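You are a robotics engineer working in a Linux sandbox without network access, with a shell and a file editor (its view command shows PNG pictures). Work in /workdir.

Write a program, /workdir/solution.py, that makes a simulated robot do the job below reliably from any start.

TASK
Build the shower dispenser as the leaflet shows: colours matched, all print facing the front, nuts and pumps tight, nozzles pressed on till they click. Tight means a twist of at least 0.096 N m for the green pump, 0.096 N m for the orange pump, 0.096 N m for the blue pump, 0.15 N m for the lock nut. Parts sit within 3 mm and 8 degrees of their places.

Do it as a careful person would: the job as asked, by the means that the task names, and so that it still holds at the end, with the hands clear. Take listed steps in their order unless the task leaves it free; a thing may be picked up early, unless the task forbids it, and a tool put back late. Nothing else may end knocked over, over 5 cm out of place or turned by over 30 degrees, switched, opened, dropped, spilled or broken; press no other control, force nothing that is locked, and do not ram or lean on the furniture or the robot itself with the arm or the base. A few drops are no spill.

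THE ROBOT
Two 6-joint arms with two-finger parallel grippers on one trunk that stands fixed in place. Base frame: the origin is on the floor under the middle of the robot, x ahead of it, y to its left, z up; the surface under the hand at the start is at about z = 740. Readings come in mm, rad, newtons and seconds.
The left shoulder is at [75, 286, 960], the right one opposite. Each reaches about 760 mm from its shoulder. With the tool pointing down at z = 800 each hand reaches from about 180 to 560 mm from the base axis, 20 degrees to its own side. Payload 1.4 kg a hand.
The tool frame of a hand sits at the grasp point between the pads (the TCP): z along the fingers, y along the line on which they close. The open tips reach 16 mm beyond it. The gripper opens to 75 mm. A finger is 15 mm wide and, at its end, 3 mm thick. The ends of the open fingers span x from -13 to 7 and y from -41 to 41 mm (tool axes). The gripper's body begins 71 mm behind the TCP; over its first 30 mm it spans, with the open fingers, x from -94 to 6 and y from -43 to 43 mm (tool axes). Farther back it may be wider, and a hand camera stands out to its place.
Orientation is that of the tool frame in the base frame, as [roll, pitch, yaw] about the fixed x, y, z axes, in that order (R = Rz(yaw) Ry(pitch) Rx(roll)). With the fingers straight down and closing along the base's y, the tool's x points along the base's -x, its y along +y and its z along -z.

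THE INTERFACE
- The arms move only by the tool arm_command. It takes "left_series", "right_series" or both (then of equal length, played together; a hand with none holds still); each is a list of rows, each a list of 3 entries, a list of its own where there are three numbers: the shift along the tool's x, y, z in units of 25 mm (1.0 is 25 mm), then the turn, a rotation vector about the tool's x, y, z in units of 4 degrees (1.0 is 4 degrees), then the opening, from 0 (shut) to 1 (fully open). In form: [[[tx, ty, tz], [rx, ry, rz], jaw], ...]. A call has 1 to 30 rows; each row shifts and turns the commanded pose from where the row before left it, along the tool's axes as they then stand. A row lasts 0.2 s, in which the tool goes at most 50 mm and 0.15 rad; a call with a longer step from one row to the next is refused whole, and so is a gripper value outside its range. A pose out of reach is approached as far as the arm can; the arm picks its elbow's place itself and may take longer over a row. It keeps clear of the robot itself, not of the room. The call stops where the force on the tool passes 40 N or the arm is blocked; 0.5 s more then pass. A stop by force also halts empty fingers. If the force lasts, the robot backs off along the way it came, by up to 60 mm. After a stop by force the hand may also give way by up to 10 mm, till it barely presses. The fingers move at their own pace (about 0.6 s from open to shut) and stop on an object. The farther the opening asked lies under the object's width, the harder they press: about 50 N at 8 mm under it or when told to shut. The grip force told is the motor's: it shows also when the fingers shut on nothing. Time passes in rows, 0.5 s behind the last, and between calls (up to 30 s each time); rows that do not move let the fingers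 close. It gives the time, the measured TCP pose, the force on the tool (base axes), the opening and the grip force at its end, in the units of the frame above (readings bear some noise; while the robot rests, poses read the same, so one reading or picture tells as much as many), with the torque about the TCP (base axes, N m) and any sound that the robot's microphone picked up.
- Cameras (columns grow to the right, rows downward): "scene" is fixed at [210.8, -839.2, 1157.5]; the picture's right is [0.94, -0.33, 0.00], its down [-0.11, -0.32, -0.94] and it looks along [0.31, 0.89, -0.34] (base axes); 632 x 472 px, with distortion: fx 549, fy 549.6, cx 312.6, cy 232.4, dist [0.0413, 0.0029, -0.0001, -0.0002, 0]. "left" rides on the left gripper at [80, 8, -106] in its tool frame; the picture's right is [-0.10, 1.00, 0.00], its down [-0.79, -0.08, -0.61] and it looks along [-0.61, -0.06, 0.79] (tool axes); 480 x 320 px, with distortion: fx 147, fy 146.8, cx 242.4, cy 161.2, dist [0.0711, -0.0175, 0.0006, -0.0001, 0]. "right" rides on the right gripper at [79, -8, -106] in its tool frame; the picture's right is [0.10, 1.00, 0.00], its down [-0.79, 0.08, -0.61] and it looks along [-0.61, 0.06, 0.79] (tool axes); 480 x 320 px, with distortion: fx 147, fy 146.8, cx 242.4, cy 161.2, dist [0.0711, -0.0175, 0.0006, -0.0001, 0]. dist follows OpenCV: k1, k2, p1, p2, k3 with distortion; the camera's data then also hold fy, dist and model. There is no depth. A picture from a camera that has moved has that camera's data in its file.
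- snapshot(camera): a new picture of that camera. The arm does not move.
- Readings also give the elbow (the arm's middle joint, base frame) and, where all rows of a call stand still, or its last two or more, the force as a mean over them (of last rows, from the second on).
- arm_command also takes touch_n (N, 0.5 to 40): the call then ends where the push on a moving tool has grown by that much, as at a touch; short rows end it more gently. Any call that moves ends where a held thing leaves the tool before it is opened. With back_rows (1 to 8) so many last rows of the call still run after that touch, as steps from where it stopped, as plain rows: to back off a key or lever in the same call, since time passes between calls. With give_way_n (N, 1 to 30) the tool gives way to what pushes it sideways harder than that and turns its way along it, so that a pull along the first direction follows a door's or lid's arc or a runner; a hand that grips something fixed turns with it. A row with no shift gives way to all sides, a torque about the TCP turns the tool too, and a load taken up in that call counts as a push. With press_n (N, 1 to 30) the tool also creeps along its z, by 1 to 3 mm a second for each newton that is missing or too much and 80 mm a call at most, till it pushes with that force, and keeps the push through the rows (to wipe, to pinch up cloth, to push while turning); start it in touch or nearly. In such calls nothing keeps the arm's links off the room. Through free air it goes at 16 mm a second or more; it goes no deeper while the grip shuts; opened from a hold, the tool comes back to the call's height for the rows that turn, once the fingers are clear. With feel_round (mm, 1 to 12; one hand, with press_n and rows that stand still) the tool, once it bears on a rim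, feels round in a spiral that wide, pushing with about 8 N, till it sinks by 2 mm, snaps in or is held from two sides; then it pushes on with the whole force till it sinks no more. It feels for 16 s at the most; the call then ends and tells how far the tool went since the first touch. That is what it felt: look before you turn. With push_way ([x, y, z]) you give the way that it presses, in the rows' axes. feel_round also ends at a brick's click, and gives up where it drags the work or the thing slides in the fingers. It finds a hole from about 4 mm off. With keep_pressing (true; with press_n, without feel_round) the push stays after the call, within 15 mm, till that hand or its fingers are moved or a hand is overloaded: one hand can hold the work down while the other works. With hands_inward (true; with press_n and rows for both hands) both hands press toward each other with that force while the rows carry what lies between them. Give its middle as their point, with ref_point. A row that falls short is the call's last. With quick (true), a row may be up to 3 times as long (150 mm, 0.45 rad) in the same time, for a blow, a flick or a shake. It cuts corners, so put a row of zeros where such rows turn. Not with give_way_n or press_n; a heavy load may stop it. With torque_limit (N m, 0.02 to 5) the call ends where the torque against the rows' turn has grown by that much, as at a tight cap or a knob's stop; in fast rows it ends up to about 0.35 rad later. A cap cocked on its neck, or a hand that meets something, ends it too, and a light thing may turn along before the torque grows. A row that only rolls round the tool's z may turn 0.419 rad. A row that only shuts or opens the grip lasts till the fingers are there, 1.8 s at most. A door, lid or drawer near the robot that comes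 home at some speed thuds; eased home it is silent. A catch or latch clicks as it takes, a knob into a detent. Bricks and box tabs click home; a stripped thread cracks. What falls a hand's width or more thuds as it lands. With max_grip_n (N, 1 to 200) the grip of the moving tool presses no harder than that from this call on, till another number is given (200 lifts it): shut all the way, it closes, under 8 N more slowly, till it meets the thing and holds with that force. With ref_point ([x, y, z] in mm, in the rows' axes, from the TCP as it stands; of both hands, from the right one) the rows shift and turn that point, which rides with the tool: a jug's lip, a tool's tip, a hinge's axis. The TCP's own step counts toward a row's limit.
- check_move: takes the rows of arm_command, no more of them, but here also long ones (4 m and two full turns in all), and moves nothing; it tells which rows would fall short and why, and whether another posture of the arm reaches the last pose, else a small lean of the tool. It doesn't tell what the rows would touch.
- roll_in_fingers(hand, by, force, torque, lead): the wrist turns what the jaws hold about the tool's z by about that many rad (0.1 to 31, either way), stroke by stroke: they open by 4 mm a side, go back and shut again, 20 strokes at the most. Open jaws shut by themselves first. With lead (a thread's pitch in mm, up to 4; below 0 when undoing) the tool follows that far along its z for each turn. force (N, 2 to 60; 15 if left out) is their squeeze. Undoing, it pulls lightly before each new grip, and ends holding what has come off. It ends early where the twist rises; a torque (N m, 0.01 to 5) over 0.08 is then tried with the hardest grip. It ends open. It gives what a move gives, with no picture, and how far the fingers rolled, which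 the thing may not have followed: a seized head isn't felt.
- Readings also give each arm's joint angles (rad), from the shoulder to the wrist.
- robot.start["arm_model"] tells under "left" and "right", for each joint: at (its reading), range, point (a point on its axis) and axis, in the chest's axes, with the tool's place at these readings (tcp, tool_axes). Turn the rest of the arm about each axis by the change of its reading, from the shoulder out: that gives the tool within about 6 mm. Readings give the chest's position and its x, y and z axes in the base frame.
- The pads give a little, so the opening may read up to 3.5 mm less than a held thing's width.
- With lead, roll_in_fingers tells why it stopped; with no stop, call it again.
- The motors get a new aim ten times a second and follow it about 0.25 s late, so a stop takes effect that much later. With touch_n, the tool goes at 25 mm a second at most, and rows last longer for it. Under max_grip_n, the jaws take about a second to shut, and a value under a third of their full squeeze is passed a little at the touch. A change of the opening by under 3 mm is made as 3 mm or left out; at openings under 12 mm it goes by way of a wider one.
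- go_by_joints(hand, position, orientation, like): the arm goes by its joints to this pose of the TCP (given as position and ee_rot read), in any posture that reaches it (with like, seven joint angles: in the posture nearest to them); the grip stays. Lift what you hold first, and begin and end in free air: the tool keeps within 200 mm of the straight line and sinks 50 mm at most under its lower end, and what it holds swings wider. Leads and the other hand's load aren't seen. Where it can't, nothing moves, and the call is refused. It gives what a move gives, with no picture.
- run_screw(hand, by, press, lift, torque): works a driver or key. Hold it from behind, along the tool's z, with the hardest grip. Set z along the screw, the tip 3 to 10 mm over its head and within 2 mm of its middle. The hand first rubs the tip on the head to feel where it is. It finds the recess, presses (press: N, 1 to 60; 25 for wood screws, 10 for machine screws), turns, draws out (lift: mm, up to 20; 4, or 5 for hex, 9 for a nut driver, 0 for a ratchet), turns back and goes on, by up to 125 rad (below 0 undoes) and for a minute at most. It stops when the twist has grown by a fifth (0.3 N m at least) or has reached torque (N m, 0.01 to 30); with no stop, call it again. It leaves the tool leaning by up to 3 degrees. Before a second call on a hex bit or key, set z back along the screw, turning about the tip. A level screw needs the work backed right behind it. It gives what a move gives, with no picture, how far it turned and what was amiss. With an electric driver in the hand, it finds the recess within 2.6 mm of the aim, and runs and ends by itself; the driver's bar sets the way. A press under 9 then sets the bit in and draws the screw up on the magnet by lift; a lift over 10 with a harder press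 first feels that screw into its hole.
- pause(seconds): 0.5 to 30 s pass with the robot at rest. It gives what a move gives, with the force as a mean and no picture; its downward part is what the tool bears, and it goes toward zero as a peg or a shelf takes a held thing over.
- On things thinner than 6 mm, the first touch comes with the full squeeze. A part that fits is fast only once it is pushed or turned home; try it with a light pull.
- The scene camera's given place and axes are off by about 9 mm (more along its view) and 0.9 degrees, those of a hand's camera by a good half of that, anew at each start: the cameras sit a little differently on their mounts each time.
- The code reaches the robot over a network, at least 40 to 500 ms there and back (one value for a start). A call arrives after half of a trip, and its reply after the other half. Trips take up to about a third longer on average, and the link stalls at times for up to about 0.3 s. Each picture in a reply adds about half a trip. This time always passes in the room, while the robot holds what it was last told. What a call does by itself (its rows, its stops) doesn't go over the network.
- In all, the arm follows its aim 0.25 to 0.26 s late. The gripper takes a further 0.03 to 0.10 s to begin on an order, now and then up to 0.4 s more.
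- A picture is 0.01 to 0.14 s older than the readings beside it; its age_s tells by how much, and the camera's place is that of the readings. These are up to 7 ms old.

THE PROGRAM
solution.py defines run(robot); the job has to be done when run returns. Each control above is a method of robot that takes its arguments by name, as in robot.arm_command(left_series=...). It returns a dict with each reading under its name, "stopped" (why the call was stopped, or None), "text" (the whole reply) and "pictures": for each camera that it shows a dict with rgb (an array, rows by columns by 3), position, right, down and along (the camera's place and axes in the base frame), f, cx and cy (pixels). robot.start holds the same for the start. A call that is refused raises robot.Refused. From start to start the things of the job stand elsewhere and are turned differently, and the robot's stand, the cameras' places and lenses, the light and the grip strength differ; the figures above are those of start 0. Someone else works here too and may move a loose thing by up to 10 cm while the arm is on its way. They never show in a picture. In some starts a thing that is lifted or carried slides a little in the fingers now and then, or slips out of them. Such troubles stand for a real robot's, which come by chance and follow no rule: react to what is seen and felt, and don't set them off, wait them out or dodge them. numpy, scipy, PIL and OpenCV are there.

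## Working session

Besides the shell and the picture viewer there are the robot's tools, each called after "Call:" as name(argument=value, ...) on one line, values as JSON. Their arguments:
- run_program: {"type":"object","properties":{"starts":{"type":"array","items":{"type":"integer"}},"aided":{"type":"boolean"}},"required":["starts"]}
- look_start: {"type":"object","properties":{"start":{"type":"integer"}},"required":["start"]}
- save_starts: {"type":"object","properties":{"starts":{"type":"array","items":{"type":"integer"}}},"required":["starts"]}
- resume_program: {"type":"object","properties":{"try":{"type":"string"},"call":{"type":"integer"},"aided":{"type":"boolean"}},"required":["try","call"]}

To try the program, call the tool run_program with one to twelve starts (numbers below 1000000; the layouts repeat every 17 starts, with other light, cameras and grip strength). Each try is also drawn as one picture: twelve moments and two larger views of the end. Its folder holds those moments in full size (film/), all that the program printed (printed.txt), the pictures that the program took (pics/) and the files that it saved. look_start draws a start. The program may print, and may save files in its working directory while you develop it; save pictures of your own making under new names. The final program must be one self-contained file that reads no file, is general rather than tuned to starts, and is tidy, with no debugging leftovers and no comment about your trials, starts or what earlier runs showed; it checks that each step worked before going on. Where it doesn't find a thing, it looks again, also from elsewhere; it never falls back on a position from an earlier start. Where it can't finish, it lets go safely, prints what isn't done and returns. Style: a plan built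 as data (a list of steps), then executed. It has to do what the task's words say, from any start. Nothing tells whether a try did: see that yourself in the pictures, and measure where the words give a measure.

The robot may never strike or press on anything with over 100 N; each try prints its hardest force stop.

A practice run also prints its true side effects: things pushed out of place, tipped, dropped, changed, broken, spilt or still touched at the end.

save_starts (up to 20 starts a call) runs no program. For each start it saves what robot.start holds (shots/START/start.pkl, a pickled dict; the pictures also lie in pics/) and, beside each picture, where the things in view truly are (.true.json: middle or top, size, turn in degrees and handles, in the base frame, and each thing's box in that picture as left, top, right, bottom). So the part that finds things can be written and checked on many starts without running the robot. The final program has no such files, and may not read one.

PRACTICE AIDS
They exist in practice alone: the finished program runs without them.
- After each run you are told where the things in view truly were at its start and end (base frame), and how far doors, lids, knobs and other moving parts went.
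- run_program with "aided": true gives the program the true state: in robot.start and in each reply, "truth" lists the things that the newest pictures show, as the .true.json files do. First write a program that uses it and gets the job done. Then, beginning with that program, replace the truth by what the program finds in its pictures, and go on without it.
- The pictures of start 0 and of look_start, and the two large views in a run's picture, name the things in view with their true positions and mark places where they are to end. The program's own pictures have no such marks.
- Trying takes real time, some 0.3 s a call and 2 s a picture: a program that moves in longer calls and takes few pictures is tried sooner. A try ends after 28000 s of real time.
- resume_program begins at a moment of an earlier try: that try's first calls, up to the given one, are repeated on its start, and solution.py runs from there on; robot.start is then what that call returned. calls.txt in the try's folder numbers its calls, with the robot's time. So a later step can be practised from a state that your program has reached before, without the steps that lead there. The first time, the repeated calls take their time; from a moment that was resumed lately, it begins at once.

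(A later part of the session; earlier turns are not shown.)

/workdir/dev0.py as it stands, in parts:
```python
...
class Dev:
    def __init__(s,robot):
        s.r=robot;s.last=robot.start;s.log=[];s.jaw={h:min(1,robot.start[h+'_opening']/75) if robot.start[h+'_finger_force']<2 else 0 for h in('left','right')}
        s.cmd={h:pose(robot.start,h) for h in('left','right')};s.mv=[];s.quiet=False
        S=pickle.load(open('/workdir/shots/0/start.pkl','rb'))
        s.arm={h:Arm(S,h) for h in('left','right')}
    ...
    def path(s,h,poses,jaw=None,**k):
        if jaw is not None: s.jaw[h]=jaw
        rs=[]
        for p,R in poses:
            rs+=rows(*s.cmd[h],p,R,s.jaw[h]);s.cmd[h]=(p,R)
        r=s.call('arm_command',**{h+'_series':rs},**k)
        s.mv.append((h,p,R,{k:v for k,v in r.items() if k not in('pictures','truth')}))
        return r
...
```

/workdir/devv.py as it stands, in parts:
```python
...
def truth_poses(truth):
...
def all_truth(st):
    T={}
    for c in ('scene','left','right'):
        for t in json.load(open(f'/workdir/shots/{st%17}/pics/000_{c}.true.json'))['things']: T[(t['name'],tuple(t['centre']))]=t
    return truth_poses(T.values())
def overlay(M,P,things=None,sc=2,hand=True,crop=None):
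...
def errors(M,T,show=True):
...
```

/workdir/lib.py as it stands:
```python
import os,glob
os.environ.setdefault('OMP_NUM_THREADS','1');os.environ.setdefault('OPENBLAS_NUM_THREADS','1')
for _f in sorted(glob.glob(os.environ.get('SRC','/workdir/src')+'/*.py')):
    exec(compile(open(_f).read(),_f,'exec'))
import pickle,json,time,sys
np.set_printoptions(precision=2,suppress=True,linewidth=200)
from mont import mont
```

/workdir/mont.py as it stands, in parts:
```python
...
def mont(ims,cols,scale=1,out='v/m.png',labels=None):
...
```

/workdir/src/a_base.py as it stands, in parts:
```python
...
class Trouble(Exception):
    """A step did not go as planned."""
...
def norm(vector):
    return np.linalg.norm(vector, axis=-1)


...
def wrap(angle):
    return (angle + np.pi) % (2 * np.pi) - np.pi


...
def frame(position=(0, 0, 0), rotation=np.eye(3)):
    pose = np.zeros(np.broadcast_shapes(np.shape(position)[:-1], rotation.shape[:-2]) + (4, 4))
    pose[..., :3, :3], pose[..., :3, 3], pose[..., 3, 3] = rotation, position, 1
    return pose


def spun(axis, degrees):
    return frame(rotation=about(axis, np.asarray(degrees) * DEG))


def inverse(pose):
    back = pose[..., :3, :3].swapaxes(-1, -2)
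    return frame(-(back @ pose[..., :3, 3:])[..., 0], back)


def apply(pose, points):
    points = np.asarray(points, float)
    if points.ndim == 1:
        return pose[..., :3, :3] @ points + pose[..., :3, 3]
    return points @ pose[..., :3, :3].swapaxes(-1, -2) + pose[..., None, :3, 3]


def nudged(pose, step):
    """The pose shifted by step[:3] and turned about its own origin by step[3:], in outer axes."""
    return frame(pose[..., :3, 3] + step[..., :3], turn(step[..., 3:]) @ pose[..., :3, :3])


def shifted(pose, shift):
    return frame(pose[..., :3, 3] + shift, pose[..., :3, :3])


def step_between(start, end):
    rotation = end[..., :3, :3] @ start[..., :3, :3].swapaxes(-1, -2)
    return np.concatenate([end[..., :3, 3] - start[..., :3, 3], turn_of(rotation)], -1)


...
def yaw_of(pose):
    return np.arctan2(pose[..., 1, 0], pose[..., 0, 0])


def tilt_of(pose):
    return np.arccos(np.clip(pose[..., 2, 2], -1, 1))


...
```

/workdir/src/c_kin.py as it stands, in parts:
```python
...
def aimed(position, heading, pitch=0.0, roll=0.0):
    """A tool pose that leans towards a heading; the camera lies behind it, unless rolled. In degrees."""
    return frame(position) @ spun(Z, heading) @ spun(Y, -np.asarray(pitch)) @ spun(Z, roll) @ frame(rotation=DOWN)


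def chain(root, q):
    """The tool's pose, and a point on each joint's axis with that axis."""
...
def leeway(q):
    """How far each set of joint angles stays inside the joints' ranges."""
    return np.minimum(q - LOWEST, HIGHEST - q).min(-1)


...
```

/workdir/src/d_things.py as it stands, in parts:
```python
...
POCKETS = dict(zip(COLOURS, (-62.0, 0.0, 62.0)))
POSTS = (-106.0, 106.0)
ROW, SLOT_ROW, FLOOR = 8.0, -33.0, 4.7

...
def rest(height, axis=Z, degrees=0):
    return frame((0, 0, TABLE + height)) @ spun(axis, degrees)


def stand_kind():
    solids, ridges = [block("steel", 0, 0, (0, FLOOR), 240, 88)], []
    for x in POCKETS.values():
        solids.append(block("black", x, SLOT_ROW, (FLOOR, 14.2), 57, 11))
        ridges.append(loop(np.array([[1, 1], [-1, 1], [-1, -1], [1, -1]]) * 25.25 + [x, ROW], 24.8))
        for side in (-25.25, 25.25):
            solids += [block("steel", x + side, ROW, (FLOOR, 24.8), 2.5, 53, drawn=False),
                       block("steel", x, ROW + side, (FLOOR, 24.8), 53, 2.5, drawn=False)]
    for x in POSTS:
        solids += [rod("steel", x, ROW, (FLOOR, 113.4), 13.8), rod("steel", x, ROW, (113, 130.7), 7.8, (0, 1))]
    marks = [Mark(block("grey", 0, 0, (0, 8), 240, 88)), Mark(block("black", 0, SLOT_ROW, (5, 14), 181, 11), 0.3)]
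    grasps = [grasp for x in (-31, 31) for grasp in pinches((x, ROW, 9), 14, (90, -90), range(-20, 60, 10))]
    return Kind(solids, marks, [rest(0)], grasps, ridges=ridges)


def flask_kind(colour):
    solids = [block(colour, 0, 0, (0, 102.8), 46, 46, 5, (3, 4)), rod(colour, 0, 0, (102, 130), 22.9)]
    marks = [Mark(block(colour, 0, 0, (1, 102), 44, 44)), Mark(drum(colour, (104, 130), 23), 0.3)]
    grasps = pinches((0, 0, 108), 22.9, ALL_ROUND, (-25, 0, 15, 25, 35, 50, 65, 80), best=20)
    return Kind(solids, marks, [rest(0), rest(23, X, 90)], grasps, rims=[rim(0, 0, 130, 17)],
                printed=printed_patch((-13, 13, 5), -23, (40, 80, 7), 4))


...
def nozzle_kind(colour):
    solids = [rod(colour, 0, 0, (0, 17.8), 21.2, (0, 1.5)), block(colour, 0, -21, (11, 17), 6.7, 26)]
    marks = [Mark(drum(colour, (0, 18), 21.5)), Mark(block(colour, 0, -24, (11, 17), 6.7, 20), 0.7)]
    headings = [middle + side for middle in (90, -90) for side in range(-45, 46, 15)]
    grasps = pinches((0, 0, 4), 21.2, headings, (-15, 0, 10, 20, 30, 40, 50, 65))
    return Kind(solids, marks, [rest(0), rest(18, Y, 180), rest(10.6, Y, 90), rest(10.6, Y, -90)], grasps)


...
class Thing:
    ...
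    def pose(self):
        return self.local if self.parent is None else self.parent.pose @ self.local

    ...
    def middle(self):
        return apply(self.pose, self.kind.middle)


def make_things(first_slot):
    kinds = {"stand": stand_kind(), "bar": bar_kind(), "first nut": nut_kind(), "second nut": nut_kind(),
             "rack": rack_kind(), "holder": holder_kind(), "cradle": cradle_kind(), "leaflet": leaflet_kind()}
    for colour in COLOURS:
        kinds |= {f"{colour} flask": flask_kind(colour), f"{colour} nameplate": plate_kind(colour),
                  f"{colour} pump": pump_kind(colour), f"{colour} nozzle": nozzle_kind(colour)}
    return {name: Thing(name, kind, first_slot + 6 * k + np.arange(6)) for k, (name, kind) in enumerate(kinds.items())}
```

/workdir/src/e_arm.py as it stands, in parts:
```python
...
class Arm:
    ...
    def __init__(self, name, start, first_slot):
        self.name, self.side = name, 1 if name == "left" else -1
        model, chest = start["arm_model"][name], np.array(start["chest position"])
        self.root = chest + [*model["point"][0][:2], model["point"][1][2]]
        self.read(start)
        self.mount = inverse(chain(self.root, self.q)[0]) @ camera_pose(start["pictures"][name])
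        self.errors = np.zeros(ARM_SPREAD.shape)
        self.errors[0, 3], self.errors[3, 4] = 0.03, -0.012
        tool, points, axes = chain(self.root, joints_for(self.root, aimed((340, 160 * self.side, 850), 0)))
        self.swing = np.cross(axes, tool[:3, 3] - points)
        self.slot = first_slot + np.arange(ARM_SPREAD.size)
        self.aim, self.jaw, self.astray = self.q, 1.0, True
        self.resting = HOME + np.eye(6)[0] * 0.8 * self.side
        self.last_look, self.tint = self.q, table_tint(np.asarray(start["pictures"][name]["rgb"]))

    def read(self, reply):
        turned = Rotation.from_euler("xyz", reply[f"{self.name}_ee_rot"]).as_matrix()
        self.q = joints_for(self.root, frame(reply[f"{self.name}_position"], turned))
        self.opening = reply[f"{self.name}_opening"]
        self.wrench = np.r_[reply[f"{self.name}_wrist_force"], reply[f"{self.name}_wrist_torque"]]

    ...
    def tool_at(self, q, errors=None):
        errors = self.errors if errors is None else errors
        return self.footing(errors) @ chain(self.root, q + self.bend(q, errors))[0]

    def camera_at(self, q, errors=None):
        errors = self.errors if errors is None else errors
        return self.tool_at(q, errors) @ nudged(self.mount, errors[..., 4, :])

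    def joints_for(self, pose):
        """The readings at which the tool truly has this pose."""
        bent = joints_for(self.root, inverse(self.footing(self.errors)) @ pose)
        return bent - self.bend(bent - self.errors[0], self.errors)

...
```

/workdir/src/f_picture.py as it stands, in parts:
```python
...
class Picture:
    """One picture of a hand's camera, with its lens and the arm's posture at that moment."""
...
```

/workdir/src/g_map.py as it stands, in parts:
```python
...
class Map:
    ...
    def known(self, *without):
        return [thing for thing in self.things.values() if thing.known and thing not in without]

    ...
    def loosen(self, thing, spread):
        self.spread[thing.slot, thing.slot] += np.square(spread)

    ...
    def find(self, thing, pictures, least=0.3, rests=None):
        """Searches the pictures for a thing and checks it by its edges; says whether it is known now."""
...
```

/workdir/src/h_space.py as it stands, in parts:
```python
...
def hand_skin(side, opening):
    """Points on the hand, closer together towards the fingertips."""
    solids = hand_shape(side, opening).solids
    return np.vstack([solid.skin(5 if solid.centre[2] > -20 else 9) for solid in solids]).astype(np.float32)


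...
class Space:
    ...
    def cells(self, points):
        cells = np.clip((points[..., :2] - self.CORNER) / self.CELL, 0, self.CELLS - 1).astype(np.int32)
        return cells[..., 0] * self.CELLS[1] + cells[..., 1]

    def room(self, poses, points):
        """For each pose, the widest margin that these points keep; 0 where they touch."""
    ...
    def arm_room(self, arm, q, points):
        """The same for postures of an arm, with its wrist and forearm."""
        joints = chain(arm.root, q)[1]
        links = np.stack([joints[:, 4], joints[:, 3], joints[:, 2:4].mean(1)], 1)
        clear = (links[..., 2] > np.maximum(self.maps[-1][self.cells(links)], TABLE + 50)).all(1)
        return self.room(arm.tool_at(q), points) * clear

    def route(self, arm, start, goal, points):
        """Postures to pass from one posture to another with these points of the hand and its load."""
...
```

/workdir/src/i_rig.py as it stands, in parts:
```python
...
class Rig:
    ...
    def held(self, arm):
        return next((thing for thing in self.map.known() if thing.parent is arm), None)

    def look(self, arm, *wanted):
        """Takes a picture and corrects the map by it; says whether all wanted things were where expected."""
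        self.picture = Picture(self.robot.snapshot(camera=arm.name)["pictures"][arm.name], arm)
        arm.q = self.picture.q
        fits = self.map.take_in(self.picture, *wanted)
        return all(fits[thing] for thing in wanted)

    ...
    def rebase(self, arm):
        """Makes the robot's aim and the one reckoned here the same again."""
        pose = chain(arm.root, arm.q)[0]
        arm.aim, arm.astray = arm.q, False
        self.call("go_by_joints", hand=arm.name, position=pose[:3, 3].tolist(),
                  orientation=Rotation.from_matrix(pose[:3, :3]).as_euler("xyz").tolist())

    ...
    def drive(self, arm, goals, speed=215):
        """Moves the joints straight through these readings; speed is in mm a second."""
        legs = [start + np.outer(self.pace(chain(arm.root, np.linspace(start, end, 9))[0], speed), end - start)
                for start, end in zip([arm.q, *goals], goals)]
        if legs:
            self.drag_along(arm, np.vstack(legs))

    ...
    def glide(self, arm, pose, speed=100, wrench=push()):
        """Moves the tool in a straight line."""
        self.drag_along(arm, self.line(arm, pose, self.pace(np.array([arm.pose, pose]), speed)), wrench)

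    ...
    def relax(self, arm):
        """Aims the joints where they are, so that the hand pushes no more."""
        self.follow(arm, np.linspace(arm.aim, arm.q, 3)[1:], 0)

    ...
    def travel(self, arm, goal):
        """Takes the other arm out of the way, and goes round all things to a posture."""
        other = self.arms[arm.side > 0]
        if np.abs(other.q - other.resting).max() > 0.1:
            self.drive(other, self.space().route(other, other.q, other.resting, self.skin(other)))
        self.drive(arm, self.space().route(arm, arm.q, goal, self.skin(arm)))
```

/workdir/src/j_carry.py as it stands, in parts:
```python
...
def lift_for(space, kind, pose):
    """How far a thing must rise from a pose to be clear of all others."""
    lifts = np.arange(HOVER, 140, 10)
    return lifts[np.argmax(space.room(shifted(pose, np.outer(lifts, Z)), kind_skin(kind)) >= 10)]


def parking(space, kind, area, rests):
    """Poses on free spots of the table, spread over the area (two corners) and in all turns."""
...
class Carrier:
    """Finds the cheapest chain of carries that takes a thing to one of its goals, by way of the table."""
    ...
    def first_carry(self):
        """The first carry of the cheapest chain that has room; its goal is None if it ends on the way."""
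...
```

```bash
cd /workdir && python3 - <<'E'
def sub(f,a,b,c=1):
    s=open(f).read();assert a in s,(f,a);open(f,'w').write(s.replace(a,b,c))
f='src/d_things.py'
sub(f,"range(-45, 46, 15)","range(-30, 31, 15)")
sub(f,"(90, -90), range(-20, 60, 10))]","(90, -90), range(0, 60, 10))]")
E
cat > src/k_find.py <<'E'


# ---------------------------------------------------------------- finding things

# Place of the tool, heading, pitch and roll, for the left arm; the right arm's are mirrored.
SURVEY = [((275, 330, 975), 0, -8, 0), ((340, 390, 965), 15, 0, 75), ((420, 310, 975), 5, 18, 0),
          ((345, 250, 960), -5, 0, -75), ((405, 70, 975), -25, 18, 0), ((290, 90, 980), -15, -8, 0),
          ((350, 140, 960), -25, 0, 65)]
SECOND_SURVEY = [((380, 60, 960), -30, 5, -60), ((470, 200, 965), -10, 25, 70), ((330, 440, 965), 20, 0, -70),
                 ((450, 430, 975), 25, 25, 0), ((300, 220, 950), -15, -15, 40)]
MOVED = np.array([2, 2, 0.2, 0.005, 0.005, 0.04])


class Finder(Rig):
    """Looks for the things, at the start and whenever one is not where it was."""

    def views(self, arm, views):
        mirror = np.array([1, arm.side, 1])
        return [arm.joints_for(aimed(place * mirror, heading * arm.side, pitch, roll * arm.side))
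                for place, heading, pitch, roll in views]

    def survey(self):
        """Looks at the table from many sides with both hands, and finds all things."""
        for arm in self.arms:
            self.rebase(arm)
            self.drive(arm, [arm.resting])
        pictures, things = [], self.things
        flasks = [things[f"{colour} flask"] for colour in COLOURS]
        for views in (SURVEY, SECOND_SURVEY):
            for arm in self.arms:
                for q in self.views(arm, views):
                    self.travel(arm, q)
                    self.look(arm)
                    pictures.append(self.picture)
                    for thing in (things["stand"], things["bar"], *flasks):
                        if not thing.known:
                            self.map.find(thing, [self.picture], least=0.42, rests=1)
            for thing in [things["leaflet"], things["rack"], *flasks, things["holder"], *things.values()]:
                if not thing.known and thing.kind.marks:
                    self.map.find(thing, pictures, least=0.16 if thing is things["holder"] else 0.25)
            if things["bar"].known:
                self.map.put(things["cradle"], shifted(things["bar"].pose, -10 * Z), RESTING / 10)
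            if all(thing.known for thing in things.values()):
                break
        for colour in COLOURS:
            plate = things[f"{colour} nameplate"]
            if plate.pose[0, 1] < 0:
                plate.local = plate.local @ spun(Z, 180)
        places = np.array([thing.middle[:2] for thing in self.map.known()])
        self.area = np.array([places.min(0), places.max(0)])

    def search(self, thing):
        """Finds a thing anew: in the newest picture, then from round its old place, then from all over."""
        old, pictures = thing.middle, [self.picture]
        if self.map.find(thing, pictures, least=0.36):
            return
        arms = sorted((arm for arm in self.arms if not self.held(arm)), key=lambda arm: norm(arm.root - old))
        for arm in arms:
            for q in sorted(self.views(arm, SURVEY + SECOND_SURVEY), key=lambda q: self.view_cost(arm, q, old)):
                self.travel(arm, q)
                self.look(arm)
                pictures.append(self.picture)
                if len(pictures) % 2 and self.map.find(thing, pictures, least=0.28):
                    return
        raise Trouble(f"the {thing.name} was not found")

    @staticmethod
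    def view_cost(arm, q, point):
        """Low where the camera has the point near, and well above the fingers."""
        x, y, z = seen = apply(inverse(arm.camera_at(q)), point)
        return norm(seen) * (1 + np.abs(np.arctan2(x, z)) + 2 * np.abs(np.arctan2(y, z) + 0.45))

    def is_there(self, arm, thing):
        """Looks whether a loose thing still is where it was, and finds it anew if not."""
        self.map.loosen(thing, MOVED)
        if self.look(arm, thing):
            return True
        self.search(thing)
        return False
E
cat > src/l_hands.py <<'E'


# ---------------------------------------------------------------- taking and setting

IN_HAND = np.array([1.5, 0.5, 1.5, 0.012, 0.04, 0.012])
SEATED = np.array([0.8, 0.8, 0.4, 0.01, 0.01, 0.02])
SEARCH = 1.3 * np.array([[0, 0, 0], [0, 0, 0], [0, 1, 0], [0, -1, 0], [1, 0, 0], [-1, 0, 0]])


class Hands(Finder):
    """Takes things, regrips them by way of the table and sets them into their places."""

    def tool_for(self, thing, pose, rise=0.0):
        """The tool's pose that puts the held thing at this pose, or so much higher."""
        return shifted(pose @ inverse(thing.local), rise * Z)

    def take(self, thing, arm, grasp):
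        """Grips and lifts a thing; does nothing more if a look shows that it lies elsewhere."""
        lift, before = lift_for(self.space(thing), thing.kind, thing.pose), thing.pose
        arm.jaw = min((grasp.width + 2 * TAKING_GAP) / 75, 1.0)
        self.travel(arm, arm.joints_for(shifted(thing.pose @ grasp.pose, HOVER * Z)))
        if not self.is_there(arm, thing) or norm(step_between(before, thing.pose) * [1, 1, 1, 50, 50, 50]) > 12:
            return
        if norm((thing.pose @ grasp.pose - arm.pose)[:2, 3]) > 3:
            self.glide(arm, shifted(thing.pose @ grasp.pose, (HOVER - 10) * Z))
        self.ease(arm, thing.pose @ grasp.pose, speed=50)
        self.grip(arm, 0)
        if not -4.5 < arm.opening - grasp.width < 2.5:
            self.grip(arm, grasp.width + 2 * TAKING_GAP)
            self.glide(arm, shifted(arm.pose, HOVER * Z))
            raise Trouble(f"the fingers did not close on the {thing.name}")
        self.map.put(thing, arm.pose @ self.squeezed(inverse(arm.pose) @ thing.pose, grasp), IN_HAND, arm)
        self.glide(arm, shifted(arm.pose, lift * Z))
        self.check_hold(arm, thing)

    @staticmethod
    def squeezed(local, grasp):
        """A thing's pose in the hand once the pads have centred it and squared it up."""
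        step = step_between(inverse(grasp.pose), local) * [1, 0, 1, 0, 1, 0]
        return nudged(inverse(grasp.pose), step)

    def check_hold(self, arm, thing):
        """Measures how the thing lies in the fingers, where it may have slid."""
        for slide in (0.3, 3):
            self.map.loosen(thing, IN_HAND * slide * [1, 0.1, 1, 0.5, 1, 0.5])
            if self.look(arm, thing):
                return
        raise Trouble(f"the {thing.name} is not seen in the fingers")

    def let_go(self, arm, thing, parent=None, spread=SEATED):
        """Opens the fingers a little and draws them up off the thing."""
        self.relax(arm)
        self.map.put(thing, thing.pose, spread, parent)
        self.grip(arm, arm.opening + 1 + 2 * LEAVING_GAP)
        self.glide(arm, shifted(arm.pose, HOVER * Z), speed=80)

    def set_down(self, thing, pose):
        """Sets the held thing on the table."""
        arm = thing.parent
        self.travel(arm, arm.joints_for(self.tool_for(thing, pose, 25)))
        self.check_hold(arm, thing)
        self.ease(arm, self.tool_for(thing, pose, -2.5), speed=35)
        self.let_go(arm, thing)
        self.map.put(thing, pose, RESTING * [0.4, 0.4, 1, 1, 1, 0.4])
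        self.is_there(arm, thing)

    def fetch(self, thing, goals, costs=0.0):
        """Gets the thing into a hand that can take it to one of the goals; gives that goal's number.

        goals is a function that gives their poses as they are known by then."""
        for _ in range(10):
            if not thing.known:
                self.search(thing)
            space, upright = self.space(thing), tilt_of(thing.pose) < 0.5
            options = [[], thing.kind.parks[:1], thing.kind.parks] if upright else [[], thing.kind.parks]
            for rests in options:
                parks = parking(space, thing.kind, self.area, rests)
                if carry := Carrier(self.arms, space, thing, goals(), parks, costs).first_carry():
                    break
            else:
                raise Trouble(f"no grasp takes the {thing.name} to its place")
            if thing.parent not in self.arms:
                self.take(thing, carry.arm, carry.grasp)
            elif carry.goal is None:
                self.set_down(thing, carry.pose)
            else:
                return carry.goal
        raise Trouble(f"the {thing.name} did not come into a fit grasp")

    def rise_over(self, thing, host, seat):
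        """How far the thing is above its seat."""
        return apply(inverse(host.pose), thing.pose[:3, 3])[2] - seat[2, 3]

    def line_up(self, thing, host, seat, rise, aside=np.zeros(3)):
        """Brings the held thing to this height over its seat, by looks at it and at the stand."""
        arm, stand = thing.parent, self.things["stand"]
        for attempt in range(4):
            self.map.loosen(thing, IN_HAND * [0.3, 0.05, 0.3, 0.2, 0.3, 0.2])
            self.map.loosen(stand, MOVED / 5)
            if not self.look(arm, stand, thing):
                self.check_hold(arm, thing)
                if not self.is_there(arm, stand):
                    raise Trouble("the stand was moved")
            tool = self.tool_for(thing, host.pose @ frame(aside) @ seat, rise)
            miss = step_between(thing.pose, tool @ thing.local)
            if attempt and norm(miss[:2]) < 0.9 + 0.3 * attempt and norm(miss[3:]) < 0.03:
                return
            self.ease(arm, tool)

    def insert(self, thing, host, seat, depth):
        """Lowers the held thing into a seat of this depth, feeling round where it catches on the rim."""
        arm = thing.parent
        self.travel(arm, arm.joints_for(self.tool_for(thing, host.pose @ seat, depth + 22)))
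        for aside in SEARCH:
            self.line_up(thing, host, seat, depth + 6, aside)
            inside = max(depth - 8, -2)
            tool = self.tool_for(thing, host.pose @ frame(aside) @ seat, inside)
            self.ease(arm, tool, speed=25)
            for sideways in (1.0, 2.0):
                if self.rise_over(thing, host, seat) > depth - 3.5:
                    self.scrub(arm, tool, sideways, 0.5)
            if self.rise_over(thing, host, seat) <= depth - 3.5:
                return
            self.glide(arm, shifted(tool, (depth + 8 - inside) * Z))
        raise Trouble(f"the {thing.name} did not go in")

    def push_home(self, thing, host, seat):
        """Takes an inserted thing down to its seat."""
        arm = thing.parent
        tool = self.tool_for(thing, host.pose @ seat, -3)
        self.ease(arm, tool)
        for sideways, down in ((1.5, 3), (3, 6), (3, 10)):
            if self.rise_over(thing, host, seat) > 1.6:
                self.scrub(arm, tool, sideways, down)
        if self.rise_over(thing, host, seat) > 3:
            self.glide(arm, shifted(tool, 35 * Z))
            raise Trouble(f"the {thing.name} did not go all the way down")
E
cat > src/m_work.py <<'E'


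# ---------------------------------------------------------------- the job

class Fitter(Hands):
    """The steps of the job."""

    def fit_in(self, name, seats):
        """Sets a part into its seat on the stand; seats are poses and depths, passed one after the other."""
        thing, stand = self.things[name], self.things["stand"]
        seat, *depths = seats
        self.fetch(thing, lambda: stand.pose @ seat[None])
        arm = thing.parent
        self.insert(thing, stand, seat, depths[0])
        self.push_home(thing, stand, seat)
        self.let_go(arm, thing, stand)
        self.map.loosen(thing, SEATED)
        self.look(arm, thing)
E
cat > dev.py <<'E'
# dev wrapper: logging, truth comparison, state for resuming
from devv import *
import traceback
def f1(x): return np.array2string(np.asarray(x,float),precision=1,separator=',').replace(' ','').replace('.,',',').replace('.]',']')
class Spy:
    def __init__(s,r): s.r=r;s.start=r.start;s.Refused=r.Refused;s.n=0;s.t=0;s.truth=None;s.last=None;s.log=open('log.txt','w',buffering=1);s.npic=0
    def say(s,*a): print(f'[{s.n}|{s.t:.0f}]',*a,file=s.log)
    def __getattr__(s,k):
        def f(**a):
            r=getattr(s.r,k)(**a);s.n+=1;s.t=r.get('t',s.t)
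            if k=='snapshot': s.truth=r.get('truth');s.npic+=1
            else:
                s.last=r
                odd=[l for l in r['text'].split('\n') if not l.startswith(('left','right','t:','chest'))]
                if odd or r['stopped']: s.say('!!',k,r['stopped'],odd)
            return r
        return f
def pname(p): return None if p is None else p.name
def state(R):
    M=R.map
    return dict(n=R.robot.n,spread=M.spread.astype(np.float32),area=getattr(R,'area',None),arms=[{k:getattr(a,k) for k in('errors','aim','jaw','astray','last_look','tint','q','opening','mount','root','swing')} for a in M.arms],
      things={n:(t.local,pname(t.parent),t.known,t.paleness) for n,t in M.things.items()},extra={k:v for k,v in vars(R).items() if k in('done','site','clicked','places')})
def restore(R,S):
    M=R.map;M.spread=S['spread'].astype(float);R.area=S['area'];nodes={**M.things,**{a.name:a for a in M.arms},None:None}
    for a,d in zip(M.arms,S['arms']): vars(a).update(d)
    for n,(l,p,k,pl) in S['things'].items(): t=M.things[n];t.local,t.parent,t.known,t.paleness=l,nodes[p],k,pl
    vars(R).update(S.get('extra',{}))
def save(R,tag=''):
    os.makedirs('st',exist_ok=True);pickle.dump(state(R),open(f'st/{R.robot.n}.pkl','wb'));R.robot.say('== state',R.robot.n,tag)
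def resumed(cls,robot,run,n,st):
    first=pickle.load(open(f'/workdir/shots/{st}/start.pkl','rb'));spy=Spy(robot);spy.start=first;spy.n=n
    R=cls(spy);restore(R,pickle.load(open(f'/workdir/runs/{run}/st/{n}.pkl','rb')));return R
def rel_truth(R,t):
    """estimate minus truth, relative to the stand (stand axes)"""
    T=truth_poses(R.robot.truth or[]);st=R.things['stand']
    if 'stand' not in T or t is st: return ''
    c=[x for x in R.robot.truth if x['name'].replace('lock ','')==('nut' if 'nut' in t.name else t.name)]
    if not c: return ''
    pts=apply(t.pose,t.kind.corners);mid=(pts.min(0)+pts.max(0))/2 if tilt_of(t.pose)>.5 else t.middle
    x=min(c,key=lambda x:norm(x['centre']-mid));tr=apply(inverse(T['stand']),x['centre'])
    return f"true{f1(tr)}y{wrap(x['yaw']*DEG-yaw_of(T['stand']))/DEG:.0f}t{x['tilt']:.0f} err{f1(apply(inverse(st.pose),mid)-tr)}"
def traced(cls):
    class D(cls):
        def look(s,arm,*w):
            ti=s.map.take_in;got={}
            def take_in(*a): got.update(ti(*a));return got
            s.map.take_in=take_in
            try: r=super().look(arm,*w)
            finally: del s.map.take_in
            os.makedirs('lk',exist_ok=True);P=s.picture
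            pickle.dump((state(s),P.arm.side,P.raw,P.focal,P.centre,P.dist),open(f'lk/{s.robot.n}.pkl','wb'))
            s.robot.say(' look',arm.name[0],*[f"{t.name}:{-1 if got[t] is None else got[t]:.2f} {rel_truth(s,t)}" for t in w],'bad',[t.name for t,v in got.items() if v==0 and t not in w]);return r
        def ease(s,arm,pose,**k):
            super().ease(arm,pose,**k);m=step_between(pose,arm.pose);s.robot.say(' ease miss',f1(m[:3]),f1(m[3:]/DEG),'lag',f1((arm.aim-arm.q)*1000))
        def scrub(s,arm,pose,*a):
            super().scrub(arm,pose,*a);m=step_between(pose,arm.pose);s.robot.say(' scrub',a,'miss',f1(m[:3]),f1(m[3:]/DEG))
        def grip(s,arm,*a,**k):
            super().grip(arm,*a,**k);s.robot.say(' grip',f1(a),'->',arm.opening,s.robot.last[arm.name+'_finger_force'])
        def take(s,t,arm,g):
            T=t.pose@g.pose;s.robot.say('take',t.name,arm.name,f1(t.pose[:3,3]),'head',round(yaw_of(T@frame(rotation=DOWN))/DEG),'pitch',round(np.arccos(-T[2,2])/DEG),'w',g.width);return super().take(t,arm,g)
        def set_down(s,t,p):
            s.robot.say('set_down',t.name,f1(p[:3,3]),round(yaw_of(p)/DEG),round(tilt_of(p)/DEG));return super().set_down(t,p)
        def insert(s,t,*a,**k):
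            s.robot.say('insert',t.name);return super().insert(t,*a,**k)
        def search(s,t):
            s.robot.say('search',t.name);r=super().search(t);s.robot.say(' found',f1(t.pose[:3,3]),round(tilt_of(t.pose)/DEG),rel_truth(s,t));return r
    return D
def load_look(run,n):
    S,side,raw,f,c,d=pickle.load(open(f'/workdir/runs/{run}/lk/{n}.pkl','rb'))
    class Rb: start=pickle.load(open('/workdir/shots/0/start.pkl','rb'))
    R=Fitter(Rb);restore(R,S);a=R.arms[side<0];C=chain(a.root,a.q)[0]@a.mount
    P=Picture(dict(rgb=raw,f=f[0],fy=f[1],cx=c[0],cy=c[1],dist=d,position=C[:3,3],right=C[:3,0],down=C[:3,1],along=C[:3,2]),a)
    return R,P
E
cat > lk.py <<'E'
from dev import *
run=sys.argv[1];run=sorted(glob.glob(f'runs/{run}*'))[-1][5:];ns=eval(sys.argv[2]);sc=float(sys.argv[3]) if len(sys.argv)>3 else 1;crop=eval(sys.argv[4]) if len(sys.argv)>4 else (80,0,400,240)
ims=[]
for n in ns:
    R,P=load_look(run,n);ims.append(overlay(R.map,P,sc=2,crop=crop,hand=False))
mont(ims,max(1,int(1400/(ims[0].shape[1]*sc))),sc,labels=ns)
E
cat > solution.py <<'E'
import sys; sys.path.insert(0,'/workdir')
from dev import *
def run(robot):
    R=traced(Fitter)(Spy(robot));R.survey();save(R);errors(R.map,all_truth(16))
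    try:
        for c in COLOURS:
            R.fit_in(c+' flask',(frame((POCKETS[c],ROW,FLOOR)),20.1));save(R,c)
    except Exception: traceback.print_exc()
E
cat > t3.py <<'E'
from dev import *
class Rb: start=pickle.load(open('/workdir/shots/0/start.pkl','rb'))
R=Fitter(Rb)
for a in R.arms: print(leeway(np.array(R.views(a,SURVEY+SECOND_SURVEY))),a.tool_at(a.resting)[:3,3])
for st in(16,1):
    R=Fitter(Rb);T=all_truth(st)
    for n,p in T.items(): R.map.put(R.things[n],p,RESTING)
    R.area=np.array([[230,-400],[560,350]])
    for c in COLOURS:
      for n,seat in((c+' flask',frame((POCKETS[c],ROW,FLOOR))),(c+' nameplate',frame((POCKETS[c],SLOT_ROW,FLOOR)))):
        t=R.things[n];t0=time.time();sp=R.space(t)
        for rests in([],t.kind.parks[:1]):
            parks=parking(sp,t.kind,R.area,rests);cr=Carrier(R.arms,sp,t,R.things['stand'].pose@seat[None],parks).first_carry()
            if cr: break
        if cr is None: print(n,None);continue
        Tt=t.pose@cr.grasp.pose;t1=time.time();a=cr.arm;q=a.joints_for(shifted(Tt,HOVER*Z));ro=R.space().route(a,a.resting,q,hand_skin(a.side,40))
        print(n,len(parks),cr.arm.name,round(yaw_of(Tt@frame(rotation=DOWN))/DEG),round(np.arccos(-Tt[2,2])/DEG),cr.goal,cr.pose[:3,3],len(ro),'%.2f %.2f'%(t1-t0,time.time()-t1))
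        R.map.put(t,R.things['stand'].pose@seat,SEATED)
E
python3 t3.py
```

```text
[0.15 0.29 0.55 0.31 0.48 0.06 0.28 0.27 0.78 0.29 0.67 0.12] [ 237.65  474.08 1012.04]
[0.15 0.29 0.55 0.31 0.48 0.06 0.28 0.27 0.78 0.29 0.67 0.12] [ 237.65 -473.69 1012.04]
green flask 0 left -75 15 0 [382.23  19.5  744.7 ] 1 0.13 0.09
green nameplate 0 left 0 45 0 [341.29  21.64 744.7 ] 2 0.20 0.08
orange flask 0 left -76 35 0 [378.99 -42.42 744.7 ] 1 0.11 0.06
orange nameplate None
blue flask 0 left 17 25 0 [ 375.74 -104.33  744.7 ] 1 0.09 0.06
blue nameplate None
green flask 0 right 52 25 0 [ 409.76 -102.91  744.7 ] 1 0.11 0.09
green nameplate 0 right 0 45 0 [ 369.98 -112.83  744.7 ] 2 0.06 0.09
orange flask 0 right 94 25 0 [ 424.76 -163.06  744.7 ] 1 0.09 0.06
orange nameplate 0 right 0 50 0 [ 384.98 -172.98  744.7 ] 2 0.06 0.18
blue flask 0 right -5 35 0 [ 439.76 -223.22  744.7 ] 1 0.09 0.07
blue nameplate 0 right 0 50 0 [ 399.98 -233.14  744.7 ] 2 0.06 0.09
```

Call:
run_program(starts=[16], aided=true)

```text
start 16: the program ran to its end; ended at 179 s after 87 calls; force stops 0; side effects: none; picture: runs/013_start16/film.png
truly, at the start (base frame, mm): dispenser stand middle [371.0, -42.0, 806.0], turned -93.0 degrees; green flask middle [240.0, 227.0, 805.0], turned -165.0 degrees; green nameplate middle [350.0, 155.0, 758.0], turned -90.0 degrees; orange flask middle [549.0, 60.0, 805.0], turned 164.0 degrees; orange nameplate middle [350.0, 305.0, 758.0], turned -90.0 degrees; blue flask middle [452.0, 330.0, 805.0], turned -28.0 degrees; blue nameplate middle [350.0, 230.0, 758.0], turned -90.0 degrees; lock bar middle [275.0, -50.0, 753.0], turned -90.0 degrees; green pump middle [505.0, -375.0, 817.0], turned -90.0 degrees; green nozzle middle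 [438.0, -222.0, 749.0], turned -97.0 degrees; orange pump middle [505.0, -265.0, 817.0], turned -90.0 degrees; orange nozzle middle [314.0, -314.0, 749.0], turned -55.0 degrees; blue pump middle [505.0, -320.0, 817.0], turned -90.0 degrees; blue nozzle middle [522.0, -179.0, 749.0], turned 88.0 degrees; lock nut middle [236.0, -226.0, 748.0], turned -110.0 degrees; lock nut middle [319.0, -231.0, 748.0], turned -125.0 degrees
truly, at the end (base frame, mm): dispenser stand middle [371.0, -42.0, 806.0], turned -93.0 degrees; green flask middle [382.0, 19.0, 811.0], turned -93.0 degrees; green nameplate middle [350.0, 155.0, 758.0], turned -90.0 degrees; orange flask middle [379.0, -43.0, 811.0], turned -93.0 degrees; orange nameplate middle [350.0, 305.0, 758.0], turned -90.0 degrees; blue flask middle [376.0, -104.0, 811.0], turned -93.0 degrees; blue nameplate middle [350.0, 230.0, 758.0], turned -90.0 degrees; lock bar middle [275.0, -50.0, 753.0], turned -90.0 degrees; green pump middle [505.0, -375.0, 817.0], turned -90.0 degrees; green nozzle middle [438.0, -222.0, 749.0], turned -97.0 degrees; orange pump middle [505.0, -265.0, 817.0], turned -90.0 degrees; orange nozzle middle [314.0, -314.0, 749.0], turned -55.0 degrees; blue pump middle [505.0, -320.0, 817.0], turned -90.0 degrees; blue nozzle middle [522.0, -179.0, 749.0], turned 88.0 degrees; lock nut middle [236.0, -226.0, 748.0], turned -110.0 degrees; lock nut middle [319.0, -231.0, 748.0], turned -125.0 degrees
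 gauge [-1.19 -0.77] 0.37 ssta:1.0/0 gfla:1.5/-0 gnam:0.7/-0 ofla:0.7/1 onam:5.4/1 bfla:1.1/0 bnam:2.7/0 bbar:1.0/0 gpum:1.4/0 gnoz:0.6/-0 opum:1.1/0 onoz:0.3/-1 bpum:1.2/0 bnoz:1.2/0 fnut:3.5/0 snut:1.4/0 MISSING []
```

```bash
cd /workdir && cat $(ls -d runs/*|tail -1)/log.txt | tail -n +15 | cut -c1-170
```

```text
[33|57] == state 33 
[33|57] take green flask left [239.4,228,740.2] head -75 pitch 15 w 22.9
[36|85]  look l green flask:0.82 true[-261.8,-144.9,65]y-72t0 err[-1.1,0.7,0.4] bad ['stand']
[37|88]  ease miss [0.4,0.2,0.2] [-0,0.1,-0.1] lag [-2.4,-2.7,2.7,-2,1.2,3.9]
[38|90]  grip [0] -> 22.7 52.0
[40|91]  look l green flask:0.80 true[-262.8,-145,110]y-72t1 err[-0.7,1.2,1.6] bad ['stand', 'blue nozzle']
[40|91] insert green flask
[42|98]  look l stand:0.76  green flask:0.76 true[-61.4,6.8,108]y0t0 err[-0.7,1,-1.1] bad ['bar']
[43|101]  ease miss [-0.2,1.2,-1.3] [0.3,0.2,0.1] lag [-1.2,-3.1,0.1,-3.2,-1.1,-0.1]
[44|101]  look l stand:0.76  green flask:0.74 true[-62.4,6.7,95]y0t1 err[-0.3,1.1,-1.1] bad ['bar']
[45|104]  ease miss [-0.1,0,0] [0.1,0.1,0.2] lag [0.5,-2.3,4,-4.8,-1.7,-3.9]
[46|107]  ease miss [0.4,0.1,2.7] [-0.1,-0,-0] lag [-1.2,3.5,5.5,-7,1.2,1.6]
[48|109]  grip [31.7] -> 31.8 0.1
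[50|110]  look l green flask:0.78 true[-61.5,7.8,71]y0t0 err[-0.1,0.6,-1.5] bad ['bar', 'green pump', 'orange nameplate']
[50|110] == state 50 green
[50|110] take orange flask left [549.4,58.2,739.8] head -76 pitch 35 w 22.9
[52|114]  look l orange flask:0.84 true[-111.2,172.4,65]y-103t0 err[-0.7,1.5,-0.1] bad ['green flask', 'orange nozzle']
[53|118]  ease miss [-0.9,-0.4,0.2] [0.2,0.1,-0.2] lag [1.8,-0.8,3.5,-6.7,-1.1,2.9]
[54|119]  grip [0] -> 22.9 52.3
[56|121]  look l orange flask:0.87 true[-112.1,170.4,105]y-103t2 err[1.5,1.8,-0.2] bad ['first nut']
[56|121] insert orange flask
[58|129]  look l stand:0.70  orange flask:0.70 true[-2.4,6.9,111]y-1t2 err[-0.3,1.6,-0] bad ['green flask']
[59|132]  ease miss [-0.2,0.1,-1.5] [-0.1,0.5,-0] lag [-2.4,-2.1,-0.4,1.2,7.8,2.8]
[60|132]  look l stand:0.74  orange flask:0.65 true[-0.4,7,94]y0t1 err[-0,1.3,0.1] bad []
[61|135]  ease miss [0.6,1.3,-1.4] [-0.1,0.1,0.2] lag [-3.5,2.1,-9,7.6,2.5,0.8]
[62|137]  ease miss [1.1,1.1,3.9] [-0.3,-0.2,-0.1] lag [-3.5,12.4,-6.3,3.6,0.5,6]
[64|140]  grip [31.9] -> 31.8 0.0
[66|141]  look l orange flask:0.69 true[0.6,8,71]y0t0 err[-0.5,1.4,-0.3] bad []
[66|141] == state 66 orange
[66|141] take blue flask left [452.8,329.6,740.4] head 2 pitch 25 w 22.9
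[68|145]  look l blue flask:0.78 true[-375.7,61.4,65]y65t0 err[-1.9,-0.5,0.2] bad []
[69|148]  ease miss [-0.3,-0.4,-0] [0.1,0.2,-0.2] lag [2.2,-1.7,3.2,-5.1,-1.8,2.5]
[70|149]  grip [0] -> 22.7 52.4
[72|151]  look l blue flask:0.78 true[-375.6,59.4,107]y65t1 err[-2,1.1,0.1] bad []
[72|151] insert blue flask
[74|158]  look l stand:0.95  blue flask:0.59 true[56.8,5,111]y1t0 err[1.9,2.2,-0.9] bad []
[75|161]  ease miss [-0.4,3,-3.7] [0.5,0.4,-0] lag [-3,-2.4,-8,-1.4,1.1,3.6]
[76|161]  look l stand:0.89  blue flask:0.77 true[56.8,5,93]y1t0 err[2,1.5,-1.7] bad ['blue pump']
[77|164]  ease miss [-0.2,1.2,-1.6] [0.3,0.2,-0.2] lag [-1.4,-3.2,0.5,-4.2,2.1,4.7]
[78|164]  look l stand:0.94  blue flask:0.73 true[58.8,6.1,95]y1t1 err[1.9,1.2,-1.5] bad ['green pump']
[79|167]  ease miss [0.3,1.6,-4] [0.3,0.3,-0.2] lag [-3.2,-6,-3.7,1,4,5.8]
[80|167]  look l stand:0.92  blue flask:0.72 true[58.8,6.1,93]y0t1 err[1.5,1.2,-1.1] bad ['orange flask', 'green pump']
[81|170]  ease miss [-1.7,0.9,-3.8] [0.5,0.3,0] lag [2.2,-3.8,-6.5,1.2,-2.4,-1.6]
[82|172]  ease miss [-0.8,1.5,-1.6] [0.1,0.3,-0.2] lag [-1.9,0.8,-6.7,0.6,5.2,3.3]
[83|175]  ease miss [-0.3,1,3.8] [-0.3,-0.1,-0.3] lag [-1.8,11.4,-5.1,-2,4.4,5]
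[85|177]  grip [31.7] -> 31.8 0.1
[87|179]  look l blue flask:0.67 true[61.7,8.2,71]y0t0 err[0.7,0.9,-0.2] bad ['green pump', 'blue pump']
[87|179] == state 87 blue
```

```bash
cd /workdir && python3 - <<'E'
def sub(f,a,b,c=1):
    s=open(f).read();assert a in s,(f,a);open(f,'w').write(s.replace(a,b,c))
f='src/d_things.py'
s=open(f).read()
s=s.replace("ROW, SLOT_ROW, FLOOR = 8.0, -33.0, 4.7","ROW, SLOT_ROW = 8.0, -33.0\nFLOOR, SLOT_TOP, POCKET_TOP, POST_TOP, STUD_TOP = 5.7, 15.0, 25.7, 114.3, 131.5")
s=s.replace("(FLOOR, 14.2)","(FLOOR, SLOT_TOP)").replace("[x, ROW], 24.8)","[x, ROW], POCKET_TOP)").replace("(FLOOR, 24.8)","(FLOOR, POCKET_TOP)")
s=s.replace("(FLOOR, 113.4)","(FLOOR, POST_TOP)").replace("(113, 130.7)","(POST_TOP - 1, STUD_TOP)")
s=s.replace('[rest(0), rest(23, X, 90)], grasps, rims','[rest(0), rest(23, X, 90)], grasps, weight=0.6, rims')
open(f,'w').write(s)
E
cat > t3.py <<'E'
from dev import *
R,P=load_look('013_start16',87)
st=R.things['stand']
for c in COLOURS:
    t=R.things[c+' nameplate'];seat=frame((POCKETS[c],SLOT_ROW,FLOOR));sp=R.space(t)
    C=Carrier(R.arms,sp,t,st.pose@seat[None],np.zeros((0,4,4)))
    for k,(a,g) in enumerate(C.holds):
        if np.isfinite(C.costs[1,k]) and g.width>40 and g.pose[2,2]>-.9:
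            out=[]
            for row,gap in((0,8),(1,4)):
                T=C.poses[row]@g.pose;sk=hand_skin(a.side,round(g.width+2*gap));pl=apply(T,sk);pen=sp.maps[0][sp.cells(pl)]-pl[:,2]
                out+=[round(C.costs[row,k],1),sp.arm_room(a,a.joints_for(T)[None],sk)[0],sp.room(T[None],sk)[0],sk[pen.argmax()].round() if pen.max()>0 else '']
            print(c,a.name,round(np.arccos(-g.pose[2,2])/DEG),*out)
    R.map.put(t,st.pose@seat,SEATED)
E
python3 t3.py
```

```text
green left 30 0.3 3.0 3.0  0.3 0.0 0.0 [-66.  45. -33.]
green left 45 0.4 3.0 3.0  0.2 1.0 1.0 
green left 50 0.6 3.0 3.0  0.3 0.0 0.0 [ 100.   -4. -132.]
green left 55 0.9 3.0 3.0  0.5 0.0 0.0 [ 100.   20. -132.]
green right 30 0.5 3.0 3.0  0.3 0.0 0.0 [-66.  45. -33.]
green right 45 0.4 3.0 3.0  0.3 1.0 1.0 
green right 50 0.5 3.0 3.0  0.4 0.0 0.0 [ 100.    4. -132.]
green right 55 0.6 3.0 3.0  0.5 0.0 0.0 [ 100.    4. -132.]
green right 35 2.0 0.0 3.0  2.2 0.0 3.0 
orange left 30 0.4 3.0 3.0  0.3 0.0 0.0 [-45. -42. -24.]
orange left 45 1.0 3.0 3.0  0.3 0.0 0.0 [ 100.   20. -132.]
orange left 50 inf 3.0 3.0  0.4 0.0 0.0 [ 100.   16. -128.]
orange left 55 inf 3.0 3.0  0.5 0.0 0.0 [ 100.   16. -128.]
orange right 30 inf 0.0 3.0  0.3 0.0 0.0 [-45. -42. -24.]
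orange right 45 inf 0.0 3.0  0.3 0.0 0.0 [ 100.    4. -132.]
orange right 50 inf 0.0 3.0  0.4 0.0 0.0 [ 100.    4. -132.]
orange right 55 inf 0.0 3.0  0.5 0.0 0.0 [ 100.    4. -132.]
blue left 30 0.4 3.0 3.0  0.3 0.0 0.0 [-66. -45. -33.]
blue left 45 0.8 3.0 3.0  0.3 0.0 0.0 [ 100.   16. -128.]
blue left 50 1.3 3.0 3.0  0.4 0.0 0.0 [ 100.    8. -124.]
blue left 55 inf 3.0 3.0  0.5 0.0 0.0 [ 100.    8. -124.]
blue right 30 inf 6.0 3.0  0.3 0.0 0.0 [-66. -45. -33.]
blue right 45 inf 3.0 3.0  0.4 0.0 0.0 [ 100.   -4. -124.]
blue right 50 inf 3.0 3.0  0.5 0.0 0.0 [ 100.   -4. -124.]
blue right 55 1.4 3.0 3.0  0.6 0.0 0.0 [ 100.   -4. -124.]
```

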